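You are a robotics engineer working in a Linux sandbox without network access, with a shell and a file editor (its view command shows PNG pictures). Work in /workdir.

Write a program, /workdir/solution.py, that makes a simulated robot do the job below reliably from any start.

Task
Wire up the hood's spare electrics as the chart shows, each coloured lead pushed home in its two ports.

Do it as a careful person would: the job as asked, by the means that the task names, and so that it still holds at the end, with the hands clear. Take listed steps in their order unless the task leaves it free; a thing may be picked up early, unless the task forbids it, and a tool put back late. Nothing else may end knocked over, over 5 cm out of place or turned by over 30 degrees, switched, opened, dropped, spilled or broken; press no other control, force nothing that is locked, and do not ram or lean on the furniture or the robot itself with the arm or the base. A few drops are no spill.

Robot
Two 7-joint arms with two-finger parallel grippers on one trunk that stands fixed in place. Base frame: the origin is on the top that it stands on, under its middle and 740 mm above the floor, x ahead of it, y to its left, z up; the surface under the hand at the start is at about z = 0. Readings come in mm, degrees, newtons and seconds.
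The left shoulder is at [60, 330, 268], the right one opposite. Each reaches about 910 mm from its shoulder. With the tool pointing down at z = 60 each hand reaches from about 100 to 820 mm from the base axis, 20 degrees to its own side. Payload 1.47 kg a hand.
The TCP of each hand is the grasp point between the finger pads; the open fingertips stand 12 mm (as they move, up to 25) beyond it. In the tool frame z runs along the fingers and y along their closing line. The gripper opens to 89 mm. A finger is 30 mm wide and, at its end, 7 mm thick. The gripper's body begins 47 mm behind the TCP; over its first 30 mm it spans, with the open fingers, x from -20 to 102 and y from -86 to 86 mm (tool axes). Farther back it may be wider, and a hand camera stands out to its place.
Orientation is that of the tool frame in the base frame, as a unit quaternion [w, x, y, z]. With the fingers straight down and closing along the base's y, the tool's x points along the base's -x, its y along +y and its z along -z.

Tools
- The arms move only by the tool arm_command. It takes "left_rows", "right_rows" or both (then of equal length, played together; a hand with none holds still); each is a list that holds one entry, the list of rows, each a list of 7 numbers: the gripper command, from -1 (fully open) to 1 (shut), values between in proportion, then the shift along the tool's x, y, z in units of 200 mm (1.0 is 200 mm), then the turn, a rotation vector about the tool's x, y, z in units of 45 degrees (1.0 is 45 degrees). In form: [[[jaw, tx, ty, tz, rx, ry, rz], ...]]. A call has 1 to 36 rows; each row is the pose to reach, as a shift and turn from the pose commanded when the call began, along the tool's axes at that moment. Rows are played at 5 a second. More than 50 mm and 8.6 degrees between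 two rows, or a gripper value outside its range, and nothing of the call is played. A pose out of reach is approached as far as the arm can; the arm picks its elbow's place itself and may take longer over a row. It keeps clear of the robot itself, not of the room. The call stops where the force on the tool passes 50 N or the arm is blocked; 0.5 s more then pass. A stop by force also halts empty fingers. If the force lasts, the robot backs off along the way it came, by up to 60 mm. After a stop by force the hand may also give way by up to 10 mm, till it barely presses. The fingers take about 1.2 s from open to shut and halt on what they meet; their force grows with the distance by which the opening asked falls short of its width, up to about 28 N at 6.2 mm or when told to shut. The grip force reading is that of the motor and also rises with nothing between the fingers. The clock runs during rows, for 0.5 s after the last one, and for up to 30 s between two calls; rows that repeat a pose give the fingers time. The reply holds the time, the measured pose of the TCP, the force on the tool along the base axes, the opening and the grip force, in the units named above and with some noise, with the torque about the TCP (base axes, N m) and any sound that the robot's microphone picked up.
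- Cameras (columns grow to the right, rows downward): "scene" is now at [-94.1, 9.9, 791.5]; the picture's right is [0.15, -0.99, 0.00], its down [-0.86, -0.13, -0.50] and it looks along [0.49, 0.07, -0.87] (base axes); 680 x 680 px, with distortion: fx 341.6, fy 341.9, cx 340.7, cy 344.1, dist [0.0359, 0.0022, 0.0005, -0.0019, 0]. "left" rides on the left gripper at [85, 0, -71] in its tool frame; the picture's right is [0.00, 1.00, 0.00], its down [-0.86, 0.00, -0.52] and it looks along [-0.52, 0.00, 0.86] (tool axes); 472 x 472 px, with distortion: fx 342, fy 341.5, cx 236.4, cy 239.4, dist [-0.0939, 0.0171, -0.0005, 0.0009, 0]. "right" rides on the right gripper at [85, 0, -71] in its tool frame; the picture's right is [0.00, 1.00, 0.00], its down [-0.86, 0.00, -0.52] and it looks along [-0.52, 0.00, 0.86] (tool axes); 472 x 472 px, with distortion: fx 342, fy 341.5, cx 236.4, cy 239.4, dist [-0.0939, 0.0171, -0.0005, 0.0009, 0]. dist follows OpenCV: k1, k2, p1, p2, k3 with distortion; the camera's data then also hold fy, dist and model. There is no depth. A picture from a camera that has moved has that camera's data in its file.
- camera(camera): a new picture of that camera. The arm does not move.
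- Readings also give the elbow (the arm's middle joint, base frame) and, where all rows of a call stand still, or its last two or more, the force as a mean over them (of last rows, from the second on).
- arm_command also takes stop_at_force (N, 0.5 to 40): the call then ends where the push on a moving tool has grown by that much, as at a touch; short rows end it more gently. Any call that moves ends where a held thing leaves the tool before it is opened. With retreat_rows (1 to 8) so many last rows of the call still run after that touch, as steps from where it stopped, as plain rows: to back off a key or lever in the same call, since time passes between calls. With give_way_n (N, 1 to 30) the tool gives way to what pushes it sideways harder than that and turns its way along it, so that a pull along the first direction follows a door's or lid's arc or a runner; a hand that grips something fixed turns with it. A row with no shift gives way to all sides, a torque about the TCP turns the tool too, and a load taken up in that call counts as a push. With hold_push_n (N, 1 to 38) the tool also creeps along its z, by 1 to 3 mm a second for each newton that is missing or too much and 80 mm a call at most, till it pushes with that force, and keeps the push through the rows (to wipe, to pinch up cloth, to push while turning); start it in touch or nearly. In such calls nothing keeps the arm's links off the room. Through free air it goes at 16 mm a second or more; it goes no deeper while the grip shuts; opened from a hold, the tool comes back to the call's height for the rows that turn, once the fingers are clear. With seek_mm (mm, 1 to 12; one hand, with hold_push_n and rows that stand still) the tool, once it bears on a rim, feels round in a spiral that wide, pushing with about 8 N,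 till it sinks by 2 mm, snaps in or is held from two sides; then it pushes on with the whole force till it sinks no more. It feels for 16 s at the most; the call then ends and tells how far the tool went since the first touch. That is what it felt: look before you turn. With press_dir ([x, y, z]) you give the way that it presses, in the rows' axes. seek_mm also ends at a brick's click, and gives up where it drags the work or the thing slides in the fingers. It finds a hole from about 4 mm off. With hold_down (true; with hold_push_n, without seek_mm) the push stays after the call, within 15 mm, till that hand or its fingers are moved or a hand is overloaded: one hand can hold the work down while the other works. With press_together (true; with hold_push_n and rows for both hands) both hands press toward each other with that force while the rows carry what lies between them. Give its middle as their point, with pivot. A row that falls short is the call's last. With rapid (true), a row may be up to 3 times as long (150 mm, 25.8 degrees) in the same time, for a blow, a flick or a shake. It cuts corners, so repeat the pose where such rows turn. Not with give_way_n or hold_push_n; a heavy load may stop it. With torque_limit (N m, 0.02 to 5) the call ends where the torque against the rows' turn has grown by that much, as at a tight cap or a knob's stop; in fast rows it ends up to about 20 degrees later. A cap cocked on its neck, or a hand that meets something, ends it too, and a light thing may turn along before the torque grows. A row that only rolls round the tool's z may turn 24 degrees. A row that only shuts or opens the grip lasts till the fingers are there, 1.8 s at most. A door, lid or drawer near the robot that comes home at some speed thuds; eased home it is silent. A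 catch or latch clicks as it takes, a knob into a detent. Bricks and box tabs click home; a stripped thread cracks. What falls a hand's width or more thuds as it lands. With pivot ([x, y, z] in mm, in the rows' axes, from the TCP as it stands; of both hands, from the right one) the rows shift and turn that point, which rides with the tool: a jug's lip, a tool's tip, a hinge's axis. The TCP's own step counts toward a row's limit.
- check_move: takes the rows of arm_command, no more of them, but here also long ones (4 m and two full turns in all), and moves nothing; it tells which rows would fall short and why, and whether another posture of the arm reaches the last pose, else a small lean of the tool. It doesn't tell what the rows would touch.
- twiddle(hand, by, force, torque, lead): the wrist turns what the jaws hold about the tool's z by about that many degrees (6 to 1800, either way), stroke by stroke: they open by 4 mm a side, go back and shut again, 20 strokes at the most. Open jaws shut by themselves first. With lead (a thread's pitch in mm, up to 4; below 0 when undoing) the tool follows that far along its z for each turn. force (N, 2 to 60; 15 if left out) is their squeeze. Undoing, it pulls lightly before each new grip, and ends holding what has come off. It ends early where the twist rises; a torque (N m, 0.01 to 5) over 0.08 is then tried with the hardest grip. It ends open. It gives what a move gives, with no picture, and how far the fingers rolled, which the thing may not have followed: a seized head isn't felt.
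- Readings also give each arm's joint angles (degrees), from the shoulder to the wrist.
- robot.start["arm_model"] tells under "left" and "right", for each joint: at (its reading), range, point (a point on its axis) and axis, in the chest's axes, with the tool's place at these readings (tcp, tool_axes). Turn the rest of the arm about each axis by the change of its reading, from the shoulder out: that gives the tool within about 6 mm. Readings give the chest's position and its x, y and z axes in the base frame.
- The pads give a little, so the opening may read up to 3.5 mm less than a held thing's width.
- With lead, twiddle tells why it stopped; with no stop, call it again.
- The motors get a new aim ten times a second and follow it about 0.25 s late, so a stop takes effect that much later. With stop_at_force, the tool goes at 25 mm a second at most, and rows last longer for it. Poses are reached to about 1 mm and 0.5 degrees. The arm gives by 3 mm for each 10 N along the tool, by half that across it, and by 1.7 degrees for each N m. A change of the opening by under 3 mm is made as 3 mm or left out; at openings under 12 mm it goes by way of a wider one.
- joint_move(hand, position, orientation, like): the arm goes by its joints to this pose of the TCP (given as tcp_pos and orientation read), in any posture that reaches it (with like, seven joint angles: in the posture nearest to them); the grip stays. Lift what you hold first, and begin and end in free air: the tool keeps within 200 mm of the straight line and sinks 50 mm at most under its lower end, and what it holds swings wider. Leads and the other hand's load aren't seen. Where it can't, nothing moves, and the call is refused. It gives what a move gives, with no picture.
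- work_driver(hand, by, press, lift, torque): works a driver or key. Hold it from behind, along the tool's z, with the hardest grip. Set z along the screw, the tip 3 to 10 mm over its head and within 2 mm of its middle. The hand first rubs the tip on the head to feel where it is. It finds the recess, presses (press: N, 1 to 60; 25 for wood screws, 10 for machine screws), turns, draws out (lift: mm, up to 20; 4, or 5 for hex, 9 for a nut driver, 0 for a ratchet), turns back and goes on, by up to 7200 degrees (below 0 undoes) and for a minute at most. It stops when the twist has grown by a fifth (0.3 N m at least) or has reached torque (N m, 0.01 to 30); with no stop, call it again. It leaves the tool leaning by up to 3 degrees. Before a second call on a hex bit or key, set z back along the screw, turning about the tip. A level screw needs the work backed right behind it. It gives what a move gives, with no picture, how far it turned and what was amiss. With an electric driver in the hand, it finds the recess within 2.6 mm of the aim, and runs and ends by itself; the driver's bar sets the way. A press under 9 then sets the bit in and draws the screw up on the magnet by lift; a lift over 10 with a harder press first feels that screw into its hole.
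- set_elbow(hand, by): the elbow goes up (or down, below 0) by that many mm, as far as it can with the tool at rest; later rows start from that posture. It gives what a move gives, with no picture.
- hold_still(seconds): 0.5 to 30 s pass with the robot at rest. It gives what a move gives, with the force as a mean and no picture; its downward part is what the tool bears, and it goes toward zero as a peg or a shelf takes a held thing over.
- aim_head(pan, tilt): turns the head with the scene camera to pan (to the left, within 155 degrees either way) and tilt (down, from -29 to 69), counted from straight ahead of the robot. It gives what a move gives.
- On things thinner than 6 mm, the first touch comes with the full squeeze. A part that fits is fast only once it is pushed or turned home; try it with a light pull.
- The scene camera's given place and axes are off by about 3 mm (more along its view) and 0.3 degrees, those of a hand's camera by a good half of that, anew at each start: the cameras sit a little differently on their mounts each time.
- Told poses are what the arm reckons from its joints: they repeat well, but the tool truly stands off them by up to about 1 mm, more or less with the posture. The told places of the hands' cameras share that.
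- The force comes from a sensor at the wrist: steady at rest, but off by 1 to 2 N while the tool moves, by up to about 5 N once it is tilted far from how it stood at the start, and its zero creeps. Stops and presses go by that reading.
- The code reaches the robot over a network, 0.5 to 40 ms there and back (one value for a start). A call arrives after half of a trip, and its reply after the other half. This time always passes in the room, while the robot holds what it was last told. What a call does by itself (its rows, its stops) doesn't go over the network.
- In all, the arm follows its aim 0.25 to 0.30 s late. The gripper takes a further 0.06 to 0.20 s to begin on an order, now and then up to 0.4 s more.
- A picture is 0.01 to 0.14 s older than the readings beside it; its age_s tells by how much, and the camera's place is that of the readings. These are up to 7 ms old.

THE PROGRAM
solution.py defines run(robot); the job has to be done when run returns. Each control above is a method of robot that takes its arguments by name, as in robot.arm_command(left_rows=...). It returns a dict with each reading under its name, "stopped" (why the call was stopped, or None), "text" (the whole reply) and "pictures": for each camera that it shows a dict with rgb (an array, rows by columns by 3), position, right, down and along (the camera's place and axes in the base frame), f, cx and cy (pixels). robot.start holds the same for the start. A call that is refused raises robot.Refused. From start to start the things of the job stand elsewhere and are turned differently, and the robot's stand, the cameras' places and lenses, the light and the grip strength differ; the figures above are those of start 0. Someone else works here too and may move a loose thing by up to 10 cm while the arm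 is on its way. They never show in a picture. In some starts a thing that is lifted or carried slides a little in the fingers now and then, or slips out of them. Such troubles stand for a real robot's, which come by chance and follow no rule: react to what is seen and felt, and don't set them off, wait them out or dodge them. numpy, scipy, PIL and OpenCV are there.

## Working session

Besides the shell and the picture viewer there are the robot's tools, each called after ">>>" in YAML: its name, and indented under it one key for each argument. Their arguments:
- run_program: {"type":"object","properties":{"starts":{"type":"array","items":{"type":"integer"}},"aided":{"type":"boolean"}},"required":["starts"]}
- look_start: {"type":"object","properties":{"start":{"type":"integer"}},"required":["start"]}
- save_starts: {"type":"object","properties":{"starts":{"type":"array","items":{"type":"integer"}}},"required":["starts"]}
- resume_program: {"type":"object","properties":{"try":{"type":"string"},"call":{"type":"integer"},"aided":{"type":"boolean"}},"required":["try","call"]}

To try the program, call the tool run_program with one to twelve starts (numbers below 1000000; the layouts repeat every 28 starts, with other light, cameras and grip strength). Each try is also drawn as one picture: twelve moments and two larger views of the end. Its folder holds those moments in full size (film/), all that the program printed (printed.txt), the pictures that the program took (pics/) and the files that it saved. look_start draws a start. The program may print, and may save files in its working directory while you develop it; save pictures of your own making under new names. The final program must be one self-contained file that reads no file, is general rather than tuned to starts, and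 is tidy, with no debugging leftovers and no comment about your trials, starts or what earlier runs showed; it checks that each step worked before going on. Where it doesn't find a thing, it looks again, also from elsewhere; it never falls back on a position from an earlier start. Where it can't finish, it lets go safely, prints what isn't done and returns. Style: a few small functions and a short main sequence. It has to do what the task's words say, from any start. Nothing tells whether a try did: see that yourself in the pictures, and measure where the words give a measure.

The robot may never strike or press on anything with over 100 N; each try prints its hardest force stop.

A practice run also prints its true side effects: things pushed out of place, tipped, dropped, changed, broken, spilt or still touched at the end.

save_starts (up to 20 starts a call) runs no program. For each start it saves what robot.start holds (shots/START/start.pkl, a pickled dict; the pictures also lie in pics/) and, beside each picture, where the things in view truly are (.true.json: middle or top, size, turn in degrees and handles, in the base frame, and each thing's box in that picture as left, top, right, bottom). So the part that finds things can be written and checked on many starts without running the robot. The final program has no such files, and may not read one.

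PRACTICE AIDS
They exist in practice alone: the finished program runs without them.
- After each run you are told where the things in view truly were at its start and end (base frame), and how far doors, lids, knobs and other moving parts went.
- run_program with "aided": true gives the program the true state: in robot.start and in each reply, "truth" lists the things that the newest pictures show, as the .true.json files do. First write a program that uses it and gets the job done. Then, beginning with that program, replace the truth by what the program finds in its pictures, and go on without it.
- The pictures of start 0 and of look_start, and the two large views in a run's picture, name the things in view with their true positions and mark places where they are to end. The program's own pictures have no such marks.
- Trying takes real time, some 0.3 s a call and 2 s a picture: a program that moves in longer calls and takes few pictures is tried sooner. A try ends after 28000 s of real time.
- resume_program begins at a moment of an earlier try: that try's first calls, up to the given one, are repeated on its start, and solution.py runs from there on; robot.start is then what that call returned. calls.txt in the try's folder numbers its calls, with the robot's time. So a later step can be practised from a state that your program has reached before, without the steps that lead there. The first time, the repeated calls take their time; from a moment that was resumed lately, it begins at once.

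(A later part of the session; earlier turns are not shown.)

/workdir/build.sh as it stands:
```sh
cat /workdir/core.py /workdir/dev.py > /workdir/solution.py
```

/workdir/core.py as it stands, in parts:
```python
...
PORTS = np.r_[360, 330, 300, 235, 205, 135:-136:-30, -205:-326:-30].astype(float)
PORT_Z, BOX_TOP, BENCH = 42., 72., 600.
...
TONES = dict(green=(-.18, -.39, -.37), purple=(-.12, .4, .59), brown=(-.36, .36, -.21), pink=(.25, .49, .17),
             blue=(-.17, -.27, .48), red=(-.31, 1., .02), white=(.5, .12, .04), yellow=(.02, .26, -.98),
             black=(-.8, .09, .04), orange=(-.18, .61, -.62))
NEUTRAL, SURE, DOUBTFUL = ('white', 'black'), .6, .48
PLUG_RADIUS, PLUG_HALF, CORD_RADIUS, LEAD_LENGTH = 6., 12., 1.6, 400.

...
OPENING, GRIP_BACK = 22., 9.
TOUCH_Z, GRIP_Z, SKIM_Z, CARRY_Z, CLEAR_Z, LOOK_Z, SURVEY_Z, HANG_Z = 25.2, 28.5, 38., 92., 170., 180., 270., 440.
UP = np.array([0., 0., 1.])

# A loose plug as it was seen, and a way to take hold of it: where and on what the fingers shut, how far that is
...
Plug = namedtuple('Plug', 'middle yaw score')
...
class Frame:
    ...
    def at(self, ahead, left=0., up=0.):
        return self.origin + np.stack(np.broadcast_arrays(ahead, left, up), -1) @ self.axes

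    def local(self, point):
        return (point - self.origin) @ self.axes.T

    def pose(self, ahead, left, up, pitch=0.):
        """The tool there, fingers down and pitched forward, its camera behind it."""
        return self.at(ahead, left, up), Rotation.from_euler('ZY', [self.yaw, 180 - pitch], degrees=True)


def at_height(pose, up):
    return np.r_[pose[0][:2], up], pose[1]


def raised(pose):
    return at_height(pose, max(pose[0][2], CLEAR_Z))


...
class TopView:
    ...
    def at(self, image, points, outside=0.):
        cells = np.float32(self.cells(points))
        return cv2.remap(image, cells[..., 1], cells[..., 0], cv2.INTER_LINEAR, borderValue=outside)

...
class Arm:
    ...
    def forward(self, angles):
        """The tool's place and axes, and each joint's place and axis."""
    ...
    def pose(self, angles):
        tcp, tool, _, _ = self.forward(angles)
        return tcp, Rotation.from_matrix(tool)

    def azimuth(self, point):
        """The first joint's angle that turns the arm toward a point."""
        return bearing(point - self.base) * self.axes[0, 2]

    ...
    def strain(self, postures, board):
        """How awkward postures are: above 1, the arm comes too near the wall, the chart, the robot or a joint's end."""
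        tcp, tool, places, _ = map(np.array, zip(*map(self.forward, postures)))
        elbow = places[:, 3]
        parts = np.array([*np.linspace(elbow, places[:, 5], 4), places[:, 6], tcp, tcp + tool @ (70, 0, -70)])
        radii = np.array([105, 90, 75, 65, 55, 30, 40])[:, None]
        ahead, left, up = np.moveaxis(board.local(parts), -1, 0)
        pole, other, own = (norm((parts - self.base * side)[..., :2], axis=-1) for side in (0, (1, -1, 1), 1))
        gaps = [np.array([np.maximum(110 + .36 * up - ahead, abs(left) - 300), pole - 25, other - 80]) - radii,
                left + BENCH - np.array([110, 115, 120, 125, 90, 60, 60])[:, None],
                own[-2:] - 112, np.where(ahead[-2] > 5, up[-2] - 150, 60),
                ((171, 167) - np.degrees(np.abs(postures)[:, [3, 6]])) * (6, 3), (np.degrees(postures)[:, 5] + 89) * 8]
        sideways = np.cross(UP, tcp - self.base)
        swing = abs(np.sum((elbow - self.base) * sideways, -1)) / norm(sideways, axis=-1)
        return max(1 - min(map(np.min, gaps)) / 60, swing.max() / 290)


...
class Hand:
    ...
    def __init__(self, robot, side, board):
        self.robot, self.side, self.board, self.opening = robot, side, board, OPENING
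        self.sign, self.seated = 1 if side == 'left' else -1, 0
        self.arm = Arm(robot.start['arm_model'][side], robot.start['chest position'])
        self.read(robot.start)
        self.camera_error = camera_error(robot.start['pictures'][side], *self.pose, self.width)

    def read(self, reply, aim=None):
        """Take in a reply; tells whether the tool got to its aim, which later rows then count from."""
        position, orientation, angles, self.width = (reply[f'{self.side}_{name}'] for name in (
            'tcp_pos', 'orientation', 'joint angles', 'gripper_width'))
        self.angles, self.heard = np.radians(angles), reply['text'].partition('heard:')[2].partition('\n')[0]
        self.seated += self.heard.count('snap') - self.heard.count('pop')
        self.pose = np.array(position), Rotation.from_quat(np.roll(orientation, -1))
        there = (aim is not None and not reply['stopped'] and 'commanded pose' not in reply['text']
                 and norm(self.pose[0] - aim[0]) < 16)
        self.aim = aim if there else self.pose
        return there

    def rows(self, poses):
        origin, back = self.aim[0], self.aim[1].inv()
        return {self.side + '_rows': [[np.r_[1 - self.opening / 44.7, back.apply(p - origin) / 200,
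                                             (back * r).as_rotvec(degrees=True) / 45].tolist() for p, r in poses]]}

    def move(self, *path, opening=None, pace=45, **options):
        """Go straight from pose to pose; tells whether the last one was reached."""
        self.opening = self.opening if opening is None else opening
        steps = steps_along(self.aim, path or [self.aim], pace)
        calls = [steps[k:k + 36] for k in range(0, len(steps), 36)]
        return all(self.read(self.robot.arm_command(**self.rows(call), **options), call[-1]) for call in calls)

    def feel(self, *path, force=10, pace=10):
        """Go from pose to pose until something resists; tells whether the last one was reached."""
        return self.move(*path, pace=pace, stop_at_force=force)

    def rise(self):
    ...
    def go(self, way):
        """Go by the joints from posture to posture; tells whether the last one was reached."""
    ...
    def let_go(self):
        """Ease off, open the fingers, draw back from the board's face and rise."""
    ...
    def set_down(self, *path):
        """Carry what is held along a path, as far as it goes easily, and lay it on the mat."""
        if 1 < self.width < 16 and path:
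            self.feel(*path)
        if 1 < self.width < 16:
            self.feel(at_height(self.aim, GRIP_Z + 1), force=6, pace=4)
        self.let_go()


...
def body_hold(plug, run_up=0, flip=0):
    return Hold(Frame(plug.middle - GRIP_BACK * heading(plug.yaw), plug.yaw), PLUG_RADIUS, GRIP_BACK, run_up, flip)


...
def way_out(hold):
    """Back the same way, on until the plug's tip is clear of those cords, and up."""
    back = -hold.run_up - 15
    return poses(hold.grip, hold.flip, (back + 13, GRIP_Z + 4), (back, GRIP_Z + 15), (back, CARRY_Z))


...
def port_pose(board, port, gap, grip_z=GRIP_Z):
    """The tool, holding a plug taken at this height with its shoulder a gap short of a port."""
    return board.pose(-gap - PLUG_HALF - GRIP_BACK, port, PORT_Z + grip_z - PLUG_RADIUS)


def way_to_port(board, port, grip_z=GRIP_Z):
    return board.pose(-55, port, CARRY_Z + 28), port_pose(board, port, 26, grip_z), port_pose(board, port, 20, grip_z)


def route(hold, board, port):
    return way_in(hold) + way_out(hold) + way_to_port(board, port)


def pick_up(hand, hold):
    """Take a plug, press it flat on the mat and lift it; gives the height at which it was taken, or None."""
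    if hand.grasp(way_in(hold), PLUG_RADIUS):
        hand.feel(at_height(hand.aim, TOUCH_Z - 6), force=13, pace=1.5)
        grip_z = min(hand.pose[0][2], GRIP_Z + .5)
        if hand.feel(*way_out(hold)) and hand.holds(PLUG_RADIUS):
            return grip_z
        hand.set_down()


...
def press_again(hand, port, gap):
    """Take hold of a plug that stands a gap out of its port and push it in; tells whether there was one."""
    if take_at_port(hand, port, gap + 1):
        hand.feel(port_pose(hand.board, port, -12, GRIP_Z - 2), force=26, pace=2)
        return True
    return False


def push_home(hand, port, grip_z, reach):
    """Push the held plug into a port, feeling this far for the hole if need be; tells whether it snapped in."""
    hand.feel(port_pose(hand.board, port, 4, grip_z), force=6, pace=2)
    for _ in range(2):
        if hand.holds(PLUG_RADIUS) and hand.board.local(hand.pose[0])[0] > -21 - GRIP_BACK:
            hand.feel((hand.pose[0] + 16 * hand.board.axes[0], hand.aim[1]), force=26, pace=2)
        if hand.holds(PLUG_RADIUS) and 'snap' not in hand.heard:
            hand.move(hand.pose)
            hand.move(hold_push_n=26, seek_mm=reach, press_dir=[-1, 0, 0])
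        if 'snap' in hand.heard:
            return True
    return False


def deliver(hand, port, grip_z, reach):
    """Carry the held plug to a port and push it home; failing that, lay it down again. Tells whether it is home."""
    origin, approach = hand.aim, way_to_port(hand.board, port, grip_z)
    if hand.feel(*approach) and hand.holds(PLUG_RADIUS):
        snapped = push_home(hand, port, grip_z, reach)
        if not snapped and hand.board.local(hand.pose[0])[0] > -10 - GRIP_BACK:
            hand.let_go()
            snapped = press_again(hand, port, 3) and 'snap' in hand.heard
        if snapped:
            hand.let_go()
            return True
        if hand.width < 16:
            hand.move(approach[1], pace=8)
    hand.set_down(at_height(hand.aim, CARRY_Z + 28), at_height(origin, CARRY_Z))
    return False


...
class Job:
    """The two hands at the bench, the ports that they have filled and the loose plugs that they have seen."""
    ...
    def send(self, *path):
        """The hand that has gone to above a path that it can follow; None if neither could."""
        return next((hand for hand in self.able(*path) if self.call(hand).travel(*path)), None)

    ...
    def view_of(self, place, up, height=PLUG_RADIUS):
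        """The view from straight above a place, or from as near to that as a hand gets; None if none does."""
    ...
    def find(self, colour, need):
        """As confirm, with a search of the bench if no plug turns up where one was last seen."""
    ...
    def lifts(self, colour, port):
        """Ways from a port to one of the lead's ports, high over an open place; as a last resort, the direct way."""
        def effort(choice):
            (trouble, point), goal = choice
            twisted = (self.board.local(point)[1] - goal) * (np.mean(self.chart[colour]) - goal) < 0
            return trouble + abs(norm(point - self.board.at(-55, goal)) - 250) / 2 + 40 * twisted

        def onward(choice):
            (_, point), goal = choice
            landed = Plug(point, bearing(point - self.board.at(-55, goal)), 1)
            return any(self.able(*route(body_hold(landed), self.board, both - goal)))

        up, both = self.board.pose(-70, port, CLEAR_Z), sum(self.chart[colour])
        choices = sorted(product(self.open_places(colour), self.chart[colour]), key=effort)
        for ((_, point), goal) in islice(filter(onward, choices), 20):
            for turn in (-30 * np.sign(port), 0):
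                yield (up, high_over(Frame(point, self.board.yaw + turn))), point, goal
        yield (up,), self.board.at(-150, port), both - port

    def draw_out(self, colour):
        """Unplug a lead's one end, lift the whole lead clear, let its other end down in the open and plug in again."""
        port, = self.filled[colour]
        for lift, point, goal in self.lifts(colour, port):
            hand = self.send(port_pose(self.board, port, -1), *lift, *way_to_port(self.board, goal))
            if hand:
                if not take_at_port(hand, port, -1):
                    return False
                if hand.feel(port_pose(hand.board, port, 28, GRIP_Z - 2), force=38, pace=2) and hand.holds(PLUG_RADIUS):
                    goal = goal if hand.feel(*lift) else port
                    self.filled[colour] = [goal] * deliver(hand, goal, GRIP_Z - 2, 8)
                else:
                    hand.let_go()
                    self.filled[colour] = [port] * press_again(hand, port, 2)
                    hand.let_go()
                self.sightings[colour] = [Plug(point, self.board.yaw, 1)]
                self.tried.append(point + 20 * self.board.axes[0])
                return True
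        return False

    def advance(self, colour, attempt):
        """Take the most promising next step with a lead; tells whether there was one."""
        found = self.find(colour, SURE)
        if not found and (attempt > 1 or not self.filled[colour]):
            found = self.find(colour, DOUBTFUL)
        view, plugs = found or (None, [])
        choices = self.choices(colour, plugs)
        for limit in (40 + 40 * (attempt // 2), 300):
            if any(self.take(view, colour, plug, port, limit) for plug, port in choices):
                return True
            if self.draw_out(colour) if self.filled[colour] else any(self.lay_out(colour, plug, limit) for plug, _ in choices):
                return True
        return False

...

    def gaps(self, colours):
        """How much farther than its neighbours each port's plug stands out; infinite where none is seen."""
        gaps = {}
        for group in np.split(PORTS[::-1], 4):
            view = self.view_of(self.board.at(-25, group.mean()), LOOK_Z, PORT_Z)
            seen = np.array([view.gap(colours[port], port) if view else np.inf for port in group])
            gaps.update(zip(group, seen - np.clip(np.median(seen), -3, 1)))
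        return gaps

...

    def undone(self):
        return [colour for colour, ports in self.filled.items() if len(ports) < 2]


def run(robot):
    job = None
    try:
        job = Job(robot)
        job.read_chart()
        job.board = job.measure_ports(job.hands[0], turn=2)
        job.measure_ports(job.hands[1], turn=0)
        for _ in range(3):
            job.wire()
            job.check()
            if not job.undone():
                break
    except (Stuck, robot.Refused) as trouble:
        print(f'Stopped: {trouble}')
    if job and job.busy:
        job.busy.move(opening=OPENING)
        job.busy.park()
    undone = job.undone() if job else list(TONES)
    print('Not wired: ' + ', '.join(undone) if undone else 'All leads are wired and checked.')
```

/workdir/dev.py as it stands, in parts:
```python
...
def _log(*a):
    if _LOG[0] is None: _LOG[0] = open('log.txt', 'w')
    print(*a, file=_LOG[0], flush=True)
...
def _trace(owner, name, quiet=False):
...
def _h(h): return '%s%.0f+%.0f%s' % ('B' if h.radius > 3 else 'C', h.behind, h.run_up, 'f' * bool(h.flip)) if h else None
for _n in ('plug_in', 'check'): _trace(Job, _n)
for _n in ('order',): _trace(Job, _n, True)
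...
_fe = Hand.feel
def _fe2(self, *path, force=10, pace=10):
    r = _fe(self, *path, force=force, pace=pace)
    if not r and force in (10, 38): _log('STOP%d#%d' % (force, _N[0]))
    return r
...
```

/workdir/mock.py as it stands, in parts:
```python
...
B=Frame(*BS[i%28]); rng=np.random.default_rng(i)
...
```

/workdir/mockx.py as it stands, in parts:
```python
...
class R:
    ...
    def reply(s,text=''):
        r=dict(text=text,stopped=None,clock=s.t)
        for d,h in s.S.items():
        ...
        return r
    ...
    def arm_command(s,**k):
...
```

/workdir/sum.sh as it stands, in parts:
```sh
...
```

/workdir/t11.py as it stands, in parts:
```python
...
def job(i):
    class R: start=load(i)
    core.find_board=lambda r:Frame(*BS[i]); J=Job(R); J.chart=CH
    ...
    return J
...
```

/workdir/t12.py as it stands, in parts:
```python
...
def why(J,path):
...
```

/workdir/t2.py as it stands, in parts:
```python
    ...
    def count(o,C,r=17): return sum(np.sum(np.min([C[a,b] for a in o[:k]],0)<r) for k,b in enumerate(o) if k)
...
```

```bash
cd /workdir && python - <<'E'
s=open('core.py').read()
def rep(a,b,n=1):
    global s
    assert s.count(a)==n,(a,s.count(a)); s=s.replace(a,b)
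rep("""UP = np.array([0., 0., 1.])
""","""UP, ARM_BASES = np.array([0., 0., 1.]), np.array([(60., 330., 0.), (60., -330., 0.)])
""")
rep("[110, 115, 120, 125, 90, 60, 60]","[135, 135, 130, 125, 90, 60, 60]")
rep("self.sign, self.seated = 1 if side == 'left' else -1, 0","self.sign, self.seated, self.tugged = 1 if side == 'left' else -1, 0, False")
rep('''        """Take in a reply; tells whether the tool got to its aim, which later rows then count from."""
        position, orientation, angles, self.width = (reply[f'{self.side}_{name}'] for name in (
            'tcp_pos', 'orientation', 'joint angles', 'gripper_width'))
''','''        """Take in a reply and note the pose that later rows count from; tells whether the tool got to its aim."""
        position, orientation, angles, force, self.width = (reply[f'{self.side}_{name}'] for name in (
            'tcp_pos', 'orientation', 'joint angles', 'wrist_force', 'gripper_width'))
''')
rep('''        there = (aim is not None and not reply['stopped'] and 'commanded pose' not in reply['text']
                 and norm(self.pose[0] - aim[0]) < 16)
        self.aim = aim if there else self.pose
        return there
''','''        off = norm(self.pose[0] - aim[0]) if aim else np.inf
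        there = off < 16 and not reply['stopped'] and 'commanded pose' not in reply['text']
        self.aim = aim if there and (off < 2 or norm(force) > 6) else self.pose
        return there
''')
rep('''    def feel(self, *path, force=10, pace=10):
        """Go from pose to pose until something resists; tells whether the last one was reached."""
        return self.move(*path, pace=pace, stop_at_force=force)
''','''    def feel(self, *path, force, pace):
        """Go from pose to pose until something resists; tells whether the last one was reached."""
        return self.move(*path, pace=pace, stop_at_force=force)

    def carry(self, *path):
        """Take what is held along a path, unless its cord catches; tells whether it got there."""
        there = self.feel(*path, force=10, pace=10)
        self.tugged |= not there
        return there

    def seek(self, reach):
        """Feel round for a hole ahead, this far to each side, and push into it."""
        self.move(self.pose)
        self.read(self.robot.arm_command(**self.rows([self.aim]), hold_push_n=26, seek_mm=reach, press_dir=[-1, 0, 0]))
''')
rep("""            self.feel(*path)
""","""            self.carry(*path)
""")
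rep('''    """The tool, holding a plug taken at this height with its shoulder a gap short of a port."""
    return board.pose(-gap - PLUG_HALF - GRIP_BACK, port, PORT_Z + grip_z - PLUG_RADIUS)
''','''    """The tool, holding a plug taken at this height a gap short of home. Beside an arm's base it leans away."""
    middle, facing = board.pose(-gap - PLUG_HALF - GRIP_BACK, port, PORT_Z)
    bases = board.local(ARM_BASES) - (0, port, 0)
    angle = np.interp(norm(bases, axis=1), (115, 190), (20, 0)) @ np.sign(bases[:, 1])
    lean = Rotation.from_rotvec(angle * board.axes[0], degrees=True)
    return middle + lean.apply(UP) * (grip_z - PLUG_RADIUS), lean * facing
''')
rep('''    return board.pose(-55, port, CARRY_Z + 28), port_pose(board, port, 26, grip_z), port_pose(board, port, 20, grip_z)
''','''    """Over the finished cords, down before a port, up to it, and as far in as a push may go."""
    return at_height(port_pose(board, port, 34), CARRY_Z + 28), *(port_pose(board, port, gap, grip_z) for gap in (26, 20, -7))
''')
rep("if hand.feel(*way_out(hold)) and","if hand.carry(*way_out(hold)) and")
rep('''    hand.feel(port_pose(hand.board, port, 4, grip_z), force=6, pace=2)
''','''    hand.feel(port_pose(hand.board, port, 4, grip_z), force=9, pace=2)
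''')
rep('''            hand.feel((hand.pose[0] + 16 * hand.board.axes[0], hand.aim[1]), force=26, pace=2)
''','''            hand.feel(port_pose(hand.board, port, -10, grip_z), force=26, pace=2)
''')
rep('''            hand.move(hand.pose)
            hand.move(hold_push_n=26, seek_mm=reach, press_dir=[-1, 0, 0])
''','''            hand.seek(reach)
''')
rep('''way_to_port(hand.board, port, grip_z)
    if hand.feel(*approach) and''','''way_to_port(hand.board, port, grip_z)[:-1]
    if hand.carry(*approach) and''')
rep("up, both = self.board.pose(-70, port, CLEAR_Z), sum(self.chart[colour])","up, both = raised(port_pose(self.board, port, 49)), sum(self.chart[colour])")
rep("goal = goal if hand.feel(*lift) else port","goal = goal if hand.carry(*lift) else port")
rep('''        found = self.find(colour, SURE)
        if not found and (attempt''','''        found = self.find(colour, SURE)
        if not found and self.check(set(self.chart[colour]) - set(self.filled[colour])):
            return True
        if not found and (attempt''')
a=s.index("    def gaps(self, colours):"); b=s.index("    def undone(self):")
s=s[:a]+'''    def owner(self, port):
        return next(colour for colour, ports in self.chart.items() if port in ports)

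    def gaps(self, ports):
        """How much farther than its neighbours each port's plug stands out; infinite where none is seen."""
        gaps = {}
        for group in np.split(PORTS[::-1], 4):
            if any(port in ports for port in group):
                view = self.view_of(self.board.at(-25, group.mean()), LOOK_Z, PORT_Z)
                seen = np.array([view.gap(self.owner(port), port) if view else np.inf for port in group])
                gaps.update(zip(group, seen - np.clip(np.median(seen), -3, 1)))
        return {port: gaps[port] for port in ports}

    def press(self, port, gap):
        """Push on the plug in a port; one that has never snapped in is laid down. Tells whether it is home."""
        hand = self.send(port_pose(self.board, port, 10), port_pose(self.board, port, -7))
        known = port in self.filled[self.owner(port)]
        if not hand or not press_again(hand, port, max(gap, 0) if gap < np.inf else 0):
            return known and gap < FLUSH
        if known or 'snap' in hand.heard:
            hand.let_go()
            return True
        hand.move(port_pose(hand.board, port, 26), pace=4)
        hand.set_down(port_pose(hand.board, port, 130, CARRY_Z - 36))
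        return False

    def check(self, ports):
        """Press on each plug that stands out or may have been pulled loose; tells whether there was one."""
        pressed = False
        for port, gap in sorted(self.gaps(ports).items(), key=lambda item: -item[1]):
            filled = self.filled[self.owner(port)]
            popped = sum(hand.seated for hand in self.hands) < sum(map(len, self.filled.values()))
            doubt = gap > FLUSH or popped or any(hand.tugged for hand in self.hands)
            if doubt if port in filled else gap < np.inf:
                filled[:], pressed = [other for other in filled if other != port] + [port] * self.press(port, gap), True
        return pressed

'''+s[b:]
rep("PLUG_RADIUS, PLUG_HALF, CORD_RADIUS, LEAD_LENGTH = 6., 12., 1.6, 400.","PLUG_RADIUS, PLUG_HALF, CORD_RADIUS, LEAD_LENGTH, FLUSH = 6., 12., 1.6, 400., 1.4")
rep("""            job.check()
            if not job.undone():
                break
""","""            job.check(PORTS)
            if not job.undone():
                break
            for hand in job.hands:
                hand.tugged = False
""")
open('core.py','w').write(s)
d=open('dev.py').read()
d=d.replace("def _fe2(self, *path, force=10, pace=10):","def _fe2(self, *path, force, pace):")
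open('dev.py','w').write(d)
E
grep -n "\.feel(" core.py; time python t11.py 8 6 0 25 1 18
```

```text
505:        there = self.feel(*path, force=10, pace=10)
571:            self.feel(*path, force=6, pace=4)
593:            self.feel(at_height(self.aim, GRIP_Z + 1), force=6, pace=4)
650:        hand.feel(at_height(hand.aim, TOUCH_Z - 6), force=13, pace=1.5)
664:        hand.feel(port_pose(hand.board, port, -12, GRIP_Z - 2), force=26, pace=2)
671:    hand.feel(port_pose(hand.board, port, 4, grip_z), force=9, pace=2)
674:            hand.feel(port_pose(hand.board, port, -10, grip_z), force=26, pace=2)
926:                if hand.feel(port_pose(hand.board, port, 28, GRIP_Z - 2), force=38, pace=2) and hand.holds(PLUG_RADIUS):
8 [390. -11.] 5s 330:r1(-220,40)>325 135:r1(-220,40)>325 360:rF1(-220,-170)>105 105:rF1(-220,-170)>105 205:r1(-220,10)>205 75:rF1(-220,10)>205 300:r7(-220,40)>298 45:rF1(-220,-170)>45 235:rF1(-220,-200)>15 15:rF1(-220,-200)>15 -15:rF1(-220,-190)>-15 -235:rF1(-220,-190)>-15 -45:rF2(-245,-210)>-45 -205:rF1(-250,-190)>-45 -75:rF2(-245,-240)>-75 -295:rF2(-245,-240)>-75 -105:r1(-250,-250)>-105 -265:rF2(-245,-270)>-105 -135:r1(-250,-280)>-135 -325:rF2(-245,-300)>-135
6 [461.  61.] 21s 330:lF1(-220,-80)>135 135:l1(-220,-80)>135 360:lF3(-220,-80)>105 105:l1(-220,-110)>105 205:lF1(-220,10)>205 75:lF1(-220,10)>205 300:lF1(-220,10)>300 45:lF1(-220,10)>300 235:lF1(-220,10)>235 15:lF1(-220,10)>235 -15:l1(-220,-40)>-235 -235:r1(-220,-40)>-235 -45:r1(-220,-10)>-205 -205:r1(-220,-10)>-205 -75:l1(-220,-100)>-295 -295:r1(-220,-100)>-295 -105:l1(-220,-70)>-265 -265:r1(-220,-70)>-265 -135:NONE -325:l41(-90,-135)>-135
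0 [462.  12.] 4s 330:lF1(-220,70)>330 135:lF1(-220,70)>330 360:lF1(-220,70)>360 105:lF1(-220,70)>360 205:lF1(-220,10)>205 75:lF1(-220,10)>205 300:lF1(-220,70)>300 45:lF1(-220,70)>300 235:lF1(-220,40)>235 15:lF1(-220,40)>235 -15:rF1(-220,-40)>-235 -235:rF1(-220,-40)>-235 -45:rF1(-220,-10)>-205 -205:r1(-220,-10)>-205 -75:rF1(-220,-70)>-295 -295:rF1(-220,-70)>-295 -105:rF1(-220,-70)>-265 -265:rF1(-220,-70)>-265 -135:rF1(-220,-100)>-325 -325:rF1(-220,-100)>-325
25 [416.   5.] 4s 330:lF1(-220,70)>330 135:lF1(-220,70)>330 360:lF1(-220,100)>360 105:lF1(-220,100)>360 205:l1(-220,10)>205 75:l1(-220,10)>205 300:lF1(-220,70)>300 45:lF1(-220,70)>300 235:lF1(-220,40)>235 15:lF1(-220,40)>235 -15:rF1(-220,-40)>-235 -235:rF1(-220,-40)>-235 -45:r1(-220,-10)>-205 -205:r1(-220,-10)>-205 -75:rF1(-220,-70)>-295 -295:rF1(-220,-70)>-295 -105:rF1(-220,-70)>-265 -265:rF1(-220,-70)>-265 -135:rF1(-220,-100)>-325 -325:rF1(-220,-100)>-325
1 [420. -36.] 4s 330:lF1(-220,100)>330 135:lF1(-220,100)>330 360:lF1(-220,100)>360 105:lF1(-220,100)>360 205:l1(-220,-20)>205 75:l1(-220,-20)>205 300:lF1(-220,100)>300 45:lF1(-220,100)>300 235:l1(-220,40)>235 15:l1(-220,40)>235 -15:rF1(-220,-10)>-235 -235:rF1(-220,-10)>-235 -45:rF1(-220,-10)>-205 -205:rF1(-220,-10)>-205 -75:rF1(-220,-40)>-295 -295:rF1(-220,-40)>-295 -105:rF1(-220,-40)>-265 -265:rF1(-220,-40)>-265 -135:rF1(-220,-40)>-325 -325:rF1(-220,-40)>-325
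18 [ 465. -191.] 4s 330:l1(-220,130)>330 135:l1(-220,130)>330 360:l1(-220,160)>360 105:l1(-220,160)>360 205:r1(-220,250)>75 75:r1(-220,250)>75 300:r1(-220,220)>45 45:r1(-220,220)>45 235:r1(-220,190)>15 15:r1(-220,190)>15 -15:rF1(-220,200)>-15 -235:rF1(-220,200)>-15 -45:rF1(-220,170)>-45 -205:rF1(-220,170)>-45 -75:rF1(-220,140)>-75 -295:rF1(-220,140)>-75 -105:rF2(-215,-330)>-105 -265:rF2(-215,-330)>-105 -135:rF2(-215,-330)>-135 -325:rF1(-220,-310)>-135
real	0m41.824s
user	0m41.859s
sys	0m0.050s
```

```bash
cd /workdir && sed -i 's/\[110, 115, 120, 125, 90, 60, 60\]/[135, 135, 130, 125, 90, 60, 60]/' t12.py && cat > t14.py <<'E'
from t12 import *
J=job(6); B=J.board
print('press'); why(J,[port_pose(B,-325,10),port_pose(B,-325,-7)])
for pt,yaw in (((-220,-100),90),((-190,-100),60),((-100,-200),0),((-160,-200),-10),((-70,-380),0)):
    print(pt,yaw); why(J,route(body_hold(Plug(B.at(*pt),B.yaw+yaw,1)),B,-325))
E
python t14.py | cut -c1-150
```

```text
press
   left [  58   57    0   41    0   82 -122] reach 7/7 [ -14. -325.  170.] [  57.   62.   -0.   38.    0.   81. -123.]
   right [  10  -14    0  141    0   52 -170] j7:-11@3/7
   right [ 128   27 -121  140   27   58  168] j7:-19@3/7
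   right [ -8  15  21 109 173 -57  16] OK
   right [  28   15  -21  109 -173  -57    3] OK
(-220, -100) 90
   left [ 64  -5   0 133   0  52 -25] reach 27/27 [ -14. -325.  170.] [  54.   62.   10.   38.   -9.   81. -120.]
   left [  18   40   71  101  140  -70 -170] reach 12/27 [-175. -179.  100.] [  22.   73.   85.   91.  107.  -85. -175.]
   left [ 49  23  21  98 171 -61 163] reach 15/27 [-130. -234.  107.] [ 52.  59.  28.  52. 155. -74. 124.]
   left [  80   23  -21   98 -171  -61  146] reach 15/27 [-130. -234.  107.] [  65.   57.   -8.   51. -173.  -72.  108.]
   right [ 57 -22   0 149   0  53 147] j7:-20@20/27
   right [ 21   9  40 119 173 -55 -26] OK
   right [  94    9  -40  119 -173  -55  -40] OK
(-190, -100) 60
   left [ 61  -3   0 131   0  53 -59] reach 24/24 [ -14. -325.  170.] [  54.   62.    7.   38.   -6.   81. -121.]
   left [ 47  25  20  95 170 -62 130] reach 14/24 [-110. -248.  110.] [ 54.  66.  26.  37. 156. -80. 100.]
   left [  76   25  -20   95 -170  -62  113] reach 14/24 [-110. -248.  110.] [  64.   65.  -11.   36. -170.  -79.   87.]
   right [  91  -23  -36  146  -17   55 -173] wall:-63@14/24 j7:-23@5/24
   right [ 54 -19   0 146   0  53 174] j7:-22@16/24
   right [ 19  12  40 115 171 -56   3] OK
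   right [  88   12  -40  115 -171  -56  -16] OK
(-100, -200) 0
   left [  58   19    0  103    0   59 -122] reach 20/20 [ -14. -325.  170.] [  57.   62.    0.   38.   -0.   81. -123.]
   left [ 54  61  17  34 165 -86  64] reach 10/20 [-107. -231.   99.] [ 53.  57.  16.  55. 166. -70.  67.]
   left [  62   61  -17   34 -165  -86   53] reach 10/20 [-107. -231.   99.] [  66.   57.  -16.   55. -166.  -70.   52.]
   right [  33  -19    0  146    0   53 -147] j7:-14@16/20
   right [ -2  12  40 116 171 -56  42] OK
   right [  68   12  -40  116 -171  -56   24] OK
(-160, -200) -10
   left [  64   13    0  110    0   57 -126] reach 21/21 [ -14. -325.  170.] [  58.   62.   -2.   38.    2.   81. -124.]
   left [ 55  47  18  60 166 -75  62] reach 11/21 [-132. -247.  103.] [ 57.  58.  17.  52. 165. -72.  63.]
   left [  72   47  -18   60 -166  -75   46] reach 11/21 [-132. -247.  103.] [  70.   58.  -18.   52. -164.  -72.   48.]
   right [  40  -30    0  155    0   55 -131] j7:-15@17/21
   right [-38   5  81 126 174 -53  56] OK
   right [ 117    5  -81  126 -174  -53   42] OK
(-70, -380) 0
   right [  20  -26  -17  151   -9   55 -171] wall:-2@8/18 j7:-23@14/18
   right [-15 -26  16 151   9  54 175] j7:-24@0/18
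   right [-52   8  59 121 171 -54  12] OK
   right [  56    9  -59  121 -171  -54   -8] OK
```

```bash
cd /workdir && cat > t14.py <<'E'
from t12 import *
J=job(6); B=J.board
for port,c in ((-135,'yellow'),(-325,'yellow')):
  J.filled={k:[] for k in TONES}; J.filled[c]=[port]
  L=list(J.lifts(c,port))
  for lift,point,goal in L[:2]+L[-1:]:
    print(port,B.local(point).round(),goal); why(J,[port_pose(B,port,-1),*lift,*way_to_port(B,goal)])
  print([(*B.local(p)[:2].round().astype(int).tolist(),int(g)) for _,p,g in L[::2]])
E
python t14.py | grep -v '^   left' | cut -c1-400
```

```text
-135 [-220. -150.    0.] -325
   right [  34    2    0  125    0   53 -146] wall:-38@13/29 j7:-15@25/29
   right [ 21  31  20  86 169 -65  43] OK
   right [  47   31  -20   86 -169  -65   25] OK
-135 [-220. -150.    0.] -325
   right [  34    2    0  125    0   53 -146] wall:-22@15/29 j7:-17@25/29
   right [ 21  31  20  86 169 -65  43] OK
   right [  47   31  -20   86 -169  -65   25] OK
-135 [-150. -135.    0.] -325
   right [  34    2    0  125    0   53 -146] j7:-14@14/18
   right [ 21  31  20  86 169 -65  43] OK
   right [  47   31  -20   86 -169  -65   25] OK
[(-220, -150, -325), (-220, -120, -325), (-250, -150, -325), (-220, -90, -325), (-250, -120, -325), (-220, -180, -325), (-220, -60, -325), (-250, -180, -325), (-220, -30, -325), (-250, -90, -325), (-220, 0, -325), (-250, -60, -325), (-220, -210, -325), (-250, -210, -325), (-250, -30, -325), (-220, 30, -325), (-250, 0, -325), (-250, 30, -325), (-220, -240, -325), (-250, -240, -325), (-150, -135, -3
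-325 [-220. -150.    0.] -325
   right [  10  -11    0  139    0   52 -170] j7:-11@29/30
   right [ 126   24 -120  138   25   57  170] j7:-23@1/30
   right [ -7  17  21 106 173 -58  17] OK
   right [  27   17  -21  106 -173  -58    3] OK
-325 [-220. -150.    0.] -325
   right [  10  -11    0  139    0   52 -170] j7:-11@29/30
   right [ 126   24 -120  138   25   57  170] pole:-73@21/30 j7:-23@1/30
   right [ -7  17  21 106 173 -58  17] OK
   right [  27   17  -21  106 -173  -58    3] OK
-325 [-150. -325.    0.] -135
   right [  10  -11    0  139    0   52 -170] j7:-10@2/18
   right [ 126   24 -120  138   25   57  170] pole:-59@13/18 j7:-23@1/18
   right [ -7  17  21 106 173 -58  17] OK
   right [  27   17  -21  106 -173  -58    3] OK
[(-220, -150, -325), (-220, -120, -325), (-250, -150, -325), (-220, -90, -325), (-250, -120, -325), (-220, -180, -325), (-220, -60, -325), (-250, -180, -325), (-220, -30, -325), (-250, -90, -325), (-220, 0, -325), (-250, -60, -325), (-220, -210, -325), (-250, -210, -325), (-250, -30, -325), (-220, 30, -325), (-250, 0, -325), (-250, 30, -325), (-220, -240, -325), (-250, -240, -325), (-150, -325, -1
```

```bash
cd /workdir && cat > t15.py <<'E'
from t11 import *
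import re,glob
np.set_printoptions(precision=0,suppress=True,linewidth=170)
out=[]
for f in sorted(glob.glob('runs/01[456]_start*/log.txt')):
    i=int(f[14:-8])%28; J=job(i); A=J.hands[1].arm; B=J.board; seen=set()
    for l in open(f):
        m=re.match(r'   #(\d+) t\d+ R \S+ (\[.*?\]) .* j(\[.*?\]) el(\S+)',l)
        if not m or float(m[4])>-440 and eval(m[2])[1]>-400: continue
        q=np.radians([0]+eval(m[3])); p=B.at(*eval(m[2])); q[0]=np.radians(A.azimuth(p)-A.azimuth(A.forward(q)[0]))
        tcp,tool,pl,ax=A.forward(q); knee=pl[4]+ax[4]*((pl[3]-pl[4])@ax[4])
        out.append(('leant' in l,f[5:-8],m[1],B.local(np.array([pl[3],knee,pl[4],pl[5],pl[6]]))[:,1:],m[3]))
for lab,k in (('elbow',0),('knee',1),('p5',2),('p6',3)):
    print(lab); seen=set()
    for o in sorted(out,key=lambda o:o[3][k,0]):
        if (o[0],o[1]) in seen: continue
        seen.add((o[0],o[1])); print('  ',*o[:3],o[3].ravel(),o[4])
        if len(seen)>8: break
E
python t15.py
```

```text
elbow
   False 016_start137 350 [-494.  459. -516.  499. -268.  348. -268.  348. -327.  258.] [-48, -97, 123, 131, -68, 52]
   True 016_start137 349 [-491.  447. -510.  480. -260.  306. -260.  306. -324.  216.] [-50, -103, 125, 126, -64, 55]
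   False 016_start118 354 [-480.  531. -469.  607. -259.  530. -259.  530. -211.  433.] [-38, -1, 141, -1, 77, -143]
   False 014_start62 390 [-479.  531. -469.  607. -260.  530. -260.  530. -213.  433.] [-38, -1, 141, -1, 77, -142]
   False 015_start84 1417 [-477.  470. -500.  519. -239.  418. -239.  418. -298.  320.] [-46, -92, 113, 132, -72, 53]
   False 015_start95 634 [-473.  532. -444.  597. -183.  418. -183.  418. -251.  320.] [-37, -16, 158, 168, -58, -103]
   False 016_start112 494 [-472.  526. -440.  592. -187.  416. -187.  416. -121.  319.] [-40, -5, 161, -4, 59, -121]
   False 015_start91 725 [-463.  458. -520.  489. -442.  275. -442.  275. -461.  178.] [46, 69, 127, 122, -51, -64]
   False 014_start56 458 [-460.  535. -469.  601. -232.  496. -232.  496. -282.  415.] [30, 120, 126, 165, -82, 45]
knee
   False 015_start91 725 [-463.  458. -520.  489. -442.  275. -442.  275. -461.  178.] [46, 69, 127, 122, -51, -64]
   False 016_start137 350 [-494.  459. -516.  499. -268.  348. -268.  348. -327.  258.] [-48, -97, 123, 131, -68, 52]
   True 016_start137 348 [-489.  443. -511.  476. -263.  307. -263.  307. -325.  217.] [-51, -104, 122, 126, -65, 54]
   False 015_start84 1417 [-477.  470. -500.  519. -239.  418. -239.  418. -298.  320.] [-46, -92, 113, 132, -72, 53]
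   False 015_start95 486 [-460.  532. -490.  564. -425.  275. -425.  275. -451.  177.] [22, 69, 146, 140, -32, -1]
   True 015_start105 859 [-427.  513. -484.  559. -513.  362. -513.  362. -473.  281.] [36, 105, 145, 151, -64, -18]
   False 016_start113 397 [-455.  477. -479.  518. -265.  345. -265.  345. -320.  254.] [43, 81, 125, 132, -64, 44]
   False 014_start62 703 [-461.  492. -474.  548. -234.  411. -234.  411. -293.  316.] [-37, -108, 106, 142, -68, 48]
   False 015_start89 1204 [-433.  515. -473.  551. -443.  275. -443.  275. -455.  177.] [27, 55, 134, 141, -36, 85]
p5
   False 015_start89 1085 [-268.  564. -330.  608. -528.  329. -528.  329. -453.  232.] [-14, 21, 158, -171, -35, -107]
   False 015_start91 1761 [-231.  564. -277.  625. -526.  419. -526.  419. -456.  322.] [-15, -23, 141, 173, -53, -72]
   True 015_start89 1089 [-260.  563. -322.  608. -524.  332. -524.  332. -447.  236.] [-16, 23, 159, -168, -37, -114]
   False 015_start95 505 [-396.  535. -415.  598. -523.  397. -523.  397. -498.  323.] [16, 3, 110, 172, -69, -20]
   True 015_start95 469 [-397.  559. -453.  591. -519.  284. -519.  284. -483.  188.] [11, 113, 160, 158, -27, -30]
   True 015_start91 1763 [-248.  565. -303.  617. -515.  368. -515.  368. -447.  269.] [-11, -25, 147, 174, -42, -72]
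   True 015_start105 859 [-427.  513. -484.  559. -513.  362. -513.  362. -473.  281.] [36, 105, 145, 151, -64, -18]
   True 015_start102 795 [-276.  515. -338.  562. -506.  344. -506.  344. -456.  248.] [30, 75, 128, 142, -51, -41]
   False 015_start102 790 [-306.  498. -374.  535. -502.  288. -502.  288. -462.  191.] [34, 64, 130, 133, -44, -33]
p6
   False 015_start89 1085 [-268.  564. -330.  608. -528.  329. -528.  329. -453.  232.] [-14, 21, 158, -171, -35, -107]
   False 015_start91 1761 [-231.  564. -277.  625. -526.  419. -526.  419. -456.  322.] [-15, -23, 141, 173, -53, -72]
   True 015_start89 1089 [-260.  563. -322.  608. -524.  332. -524.  332. -447.  236.] [-16, 23, 159, -168, -37, -114]
   False 015_start95 505 [-396.  535. -415.  598. -523.  397. -523.  397. -498.  323.] [16, 3, 110, 172, -69, -20]
   True 015_start95 469 [-397.  559. -453.  591. -519.  284. -519.  284. -483.  188.] [11, 113, 160, 158, -27, -30]
   True 015_start91 1763 [-248.  565. -303.  617. -515.  368. -515.  368. -447.  269.] [-11, -25, 147, 174, -42, -72]
   True 015_start105 859 [-427.  513. -484.  559. -513.  362. -513.  362. -473.  281.] [36, 105, 145, 151, -64, -18]
   True 015_start102 795 [-276.  515. -338.  562. -506.  344. -506.  344. -456.  248.] [30, 75, 128, 142, -51, -41]
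   False 015_start102 790 [-306.  498. -374.  535. -502.  288. -502.  288. -462.  191.] [34, 64, 130, 133, -44, -33]
```

```bash
cd /workdir && python - <<'E'
s=open('core.py').read()
a="""left + BENCH - np.array([135, 135, 130, 125, 90, 60, 60])[:, None],
"""
b="""left + BENCH - np.array([110, 115, 120, 125, 90, 60, 60])[:, None],
                left[0] + BENCH - np.interp(up[0], (490, 525), (140, 110)),
"""
assert a in s; s=s.replace(a,b); open('core.py','w').write(s)
t=open('t12.py').read().replace("np.array([135, 135, 130, 125, 90, 60, 60])[:, None],","np.array([110, 115, 120, 125, 90, 60, 60])[:, None],sill=left[0] + BENCH - np.interp(up[0], (490, 525), (140, 110)),"); open('t12.py','w').write(t)
E
python t11.py 6 | cut -c230-; cat > t14.py <<'E'
from t12 import *
J=job(8); B=J.board
for port in (360,330,300):
  print('press',port); why(J,[port_pose(B,port,10),port_pose(B,port,-7)])
for pt,yaw in (((-100,173),12),((-212,-29),-90),((-200,40),-60),((-200,150),-90)):
    print(pt,yaw); why(J,route(body_hold(Plug(B.at(*pt),B.yaw+yaw,1)),B,360))
E
python t14.py | cut -c1-130; for i in 8 6; do (python mock.py $i > /tmp/m$i.txt 2>&1 &) ; done; sleep 100; tail -2 /tmp/m8.txt /tmp/m6.txt
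```

```text
5:rF1(-220,-40)>-235 -235:rF1(-220,-40)>-235 -45:r1(-220,-10)>-205 -205:r1(-220,-10)>-205 -75:rF1(-220,-100)>-295 -295:rF1(-220,-100)>-295 -105:rF1(-220,-70)>-265 -265:rF1(-220,-70)>-265 -135:rF1(-220,-130)>-325 -325:rF1(-220,-130)>-325
press 360
   left [ 56 -55   0 166   4  88 -80] j4:-47@3/7
   left [-46  36 121 150 161 -69 139] OK
   left [  38  -14   15  148 -174  -65   93] OK
   right [  72   12    8  116   22   43 -161] j7:-5@3/7
   right [ 55  45  39  70 168 -60  42] OK
   right [  74   40    2   71 -162  -60   22] OK
press 330
   left [ 56 -57   0 167   2  82 -80] j4:-56@3/7
   left [-49  37 126 149 157 -67 143] OK
   left [  35  -17   17  147 -173  -61   92] OK
   right [  74   11    4  115   13   47 -155] OK
   right [ 59  44  34  69 165 -65  43] OK
   right [  76   41   -1   69 -168  -65   26] OK
press 300
   left [ 56 -60   0 169   1  75 -79] j4:-59@3/7
   left [ 81 -20 -19 147 174 -56 112] OK
   left [  34  -20   17  147 -173  -56   91] OK
   right [  77   11    1  114    4   53 -149] OK
   right [ 67  43  20  67 169 -70  40] OK
   right [  86   42  -16   67 -164  -71   24] pole:-6@2/7
(-100, 173) 12
   left [ 66 -25   0 151   0  54 -57] j4:-46@17/21
   left [ 28   6  40 121 175 -54 129] OK
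   left [ 104    6  -40  121 -175  -54  117] OK
   right [  70  -12    0  139    0   52 -167] j7:-9@17/21
   right [ 53  17  21 106 173 -58  20] OK
   right [  87   17  -21  106 -173  -58    6] OK
(-212, -29) -90
   left [  69   16    0  106    0   58 -156] j4:-46@23/27
   left [131  50 -82 102  51  76 171] reach 12/27 [-169.   92.  100.] [ 141.   88. -101.  119.   80.  101.  172.]
   left [ 63  53  18  48 166 -80  31] OK
   left [  75   53  -18   48 -166  -80   17] OK
   right [ 39 -44   0 163   0  61 -96] j4:-16@6/27 j7:-10@23/27
   right [-70  21 122 138 158 -56 112] other:-3@22/27
   right [ 141   26 -119  139 -153  -57   49] pole:-21@23/27
(-200, 40) -60
   left [  71    5    0  121    0   54 -124] j4:-46@20/24
   left [ 60  35  19  80 168 -67  65] OK
   left [  83   35  -19   80 -168  -67   48] OK
   right [  54  -41    0  161    0   60 -111] j4:-9@6/24 j7:-14@20/24
   right [-54  18 120 136 161 -55  93] other:-2@19/24
   right [ 153   25 -115  137 -153  -57   35] pole:-27@19/24
(-200, 150) -90
   left [  78  -13    0  141    0   52 -147] j4:-47@23/27
   left [ 61  15  21 109 173 -57  40] OK
   left [  96   15  -21  109 -173  -57   27] OK
   right [ 75 -30   0 155   0  55 -60] j7:-20@23/27
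   right [ -4   4  82 126 175 -53 126] other:-4@22/27
   right [ 154    4  -82  126 -175  -53  114] pole:-8@23/27tail: option used in invalid context -- 2
```

```bash
cd /workdir && sleep 30; tail -n2 /tmp/m8.txt; tail -n2 /tmp/m6.txt; sh sum.sh /tmp/mock8 300 | tail -n 22; sh sum.sh /tmp/mock6 300 | tail -n 8
```

```text
TypeError: can't multiply sequence by non-int of type 'numpy.bool'

All leads are wired and checked.
> blue v23 ((-65,104 y11) (-59,68 y11 s0.91)) lgrasp-#263 v24 ((-59,68 y11) (-65,104 y11 s0.91)) B9+60:19 lgrasp+ push135+ 
> blue v25 ((-65,104 y11)) lgrasp+ push330+ 
> brown v26 ((-103,204 y6) (-100,169 y3 s0.86)) B9+36:36 lgrasp+ push105+ 
> brown v27 ((-104,204 y6)) DRAW#325 rgrasp+ push105+ ->((-220,-180 y0 s1)) v32 ((-104,204 y6)) DRAW#363 rgrasp+ push360+ ->((-220,60 y0 s1)) v37 ((-103,204 y6)) B9+36:35 lgrasp+ push105+ 
> pink v38 ((-143,93 y-12) (-149,128 y-8 s0.88)) lgrasp+ push75+ 
> pink v39 ((-149,128 y-8)) lgrasp+ push205+ 
> green v40 ((-76,418 y-15) (-85,383 y-14 s0.91)) LAY40#455 v41 none LAY40#461 v42 none lgrasp+ push300+ 
> green v43 ((-76,418 y-15)) DRAW#487 rgrasp+ push300+ ->((-220,60 y0 s1)) v48 ((-76,417 y-15)) DRAW#529 rgrasp+ push300+ ->((-220,120 y0 s1)) v53 ((-76,417 y-15)) DRAW#571 rgrasp+ push300+ ->((-220,-0 y0 s1)) v58 ((-76,417 y-15)) DRAW#613 rgrasp+ push300+ ->((-220,60 y0 s1)) v63 ((-76,417 y-15)) DR
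>order (white black yellow red orange) 
> white v81 ((-67,-88 y11) (-66,-123 y-3 s0.90)) rgrasp-#820 v82 ((-66,-124 y-4) (-66,-88 y11 s0.91)) rgrasp+ push-205+ 
> white v83 ((-66,-88 y11)) rgrasp+ push-45+ 
> black v84 ((-103,-244 y-8) (-103,-280 y-7 s0.83)) rgrasp+ push-295+ 
> black v85 ((-103,-243 y-7 s0.79)) rgrasp-#890 v86 ((-103,-243 y-7)) DRAW#900 rgrasp+ push-75+ ->((-250,-240 y0 s1)) v91 ((-104,-244 y-8)) B9+36:31 rgrasp+ push-295+ 
> yellow v92 ((-108,-202 y-12) (-109,-166 y-4 s0.78)) B9+48:31 rgrasp+ push-135+ 
> yellow v93 ((-108,-201 y-11 s0.79)) B9+48:31 rgrasp+ push-325+ 
> red v94 ((-121,-45 y-5) (-121,-10 y14 s0.85)) rgrasp+ push-105+ 
> red v95 ((-121,-10 y15)) rgrasp-#1022 v96 ((-121,-10 y14)) DRAW#1030 rgrasp+ push-105+ ->((-250,-270 y0 s1)) v101 ((-121,-10 y15)) B9+24:48 rgrasp+ push-265+ 
> orange v102 ((-138,-322 y-9) (-138,-358 y9 s0.84)) rgrasp+ push-235+ 
> orange v103 ((-138,-358 y9)) rgrasp-#1114 v104 ((-138,-358 y9)) DRAW#1124 rgrasp-#1130 none B9+24:48 rgrasp+ push-15+ 
> check [360.0, 330.0, 300.0, 235.0, 205.0, 135.0, 105.0, 75.0, 45.0, 15.0, -15.0, -45.0, -75.0, -105.0, -135.0, -205.0, -235.0, -265.0, -295.0, -325.0] -1.5 -1.5 -1.5 -2.25 -0.5 -1.5 -2.25 -1.5 -0.5 -2.25 -1.5 inf -1.5 1.5 -1.25 -1.5 -1.5 -1.25 -0.5 -1.5 lgrasp+ press105+SNAP lgrasp+ press330+SNAP 
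 plain
 t1987 
> black v28 ((-146,-243 y-13)) rgrasp+ push-75+ 
> red v29 ((-96,-46 y-4) (-96,-9 y-4 s0.85)) rgrasp+ push-105+ 
> red v30 ((-96,-10 y-5)) rgrasp+ push-265+ 
> orange v31 ((-159,-358 y10) (-159,-322 y14 s0.83)) rgrasp+ push-235+ 
> orange v32 ((-159,-358 y10)) rgrasp+ push-15+ 
> check [360.0, 330.0, 300.0, 235.0, 205.0, 135.0, 105.0, 75.0, 45.0, 15.0, -15.0, -45.0, -75.0, -105.0, -135.0, -205.0, -235.0, -265.0, -295.0, -325.0] -1.5 -1.5 -1.5 -2.25 -0.5 -1.5 -2.25 -1.5 -0.5 -2.25 -1.5 1.75 -1.5 -1.5 -1.25 -1.5 -1.5 -1.25 -0.5 -1.5 lgrasp+ press45+SNAP < check+ real 39 s 
 plain
 t817 
```

```bash
cd /workdir && python - <<'E'
s=open('core.py').read()
a="""                filled[:], pressed = [other for other in filled if other != port] + [port] * self.press(port, gap), True
"""
b="""                home, pressed = self.press(port, gap), True
                filled[:] = [other for other in filled if other != port] + [port] * int(home)
"""
assert a in s; s=s.replace(a,b); open('core.py','w').write(s)
d=open('dev.py').read()
d=d.replace("for _n in ('plug_in', 'check'): _trace(Job, _n)","""for _n in ('plug_in',): _trace(Job, _n)
_ck = Job.check
def _ck2(self, ports):
    _log('> check' if len(ports) > 5 else 'OWNPORT'); return _ck(self, ports)
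Job.check = _ck2""")
open('dev.py','w').write(d)
E
python mock.py 8 | tail -n2; sh build.sh; cp core.py old/core_v6.py
```

```text
Not wired: green
```

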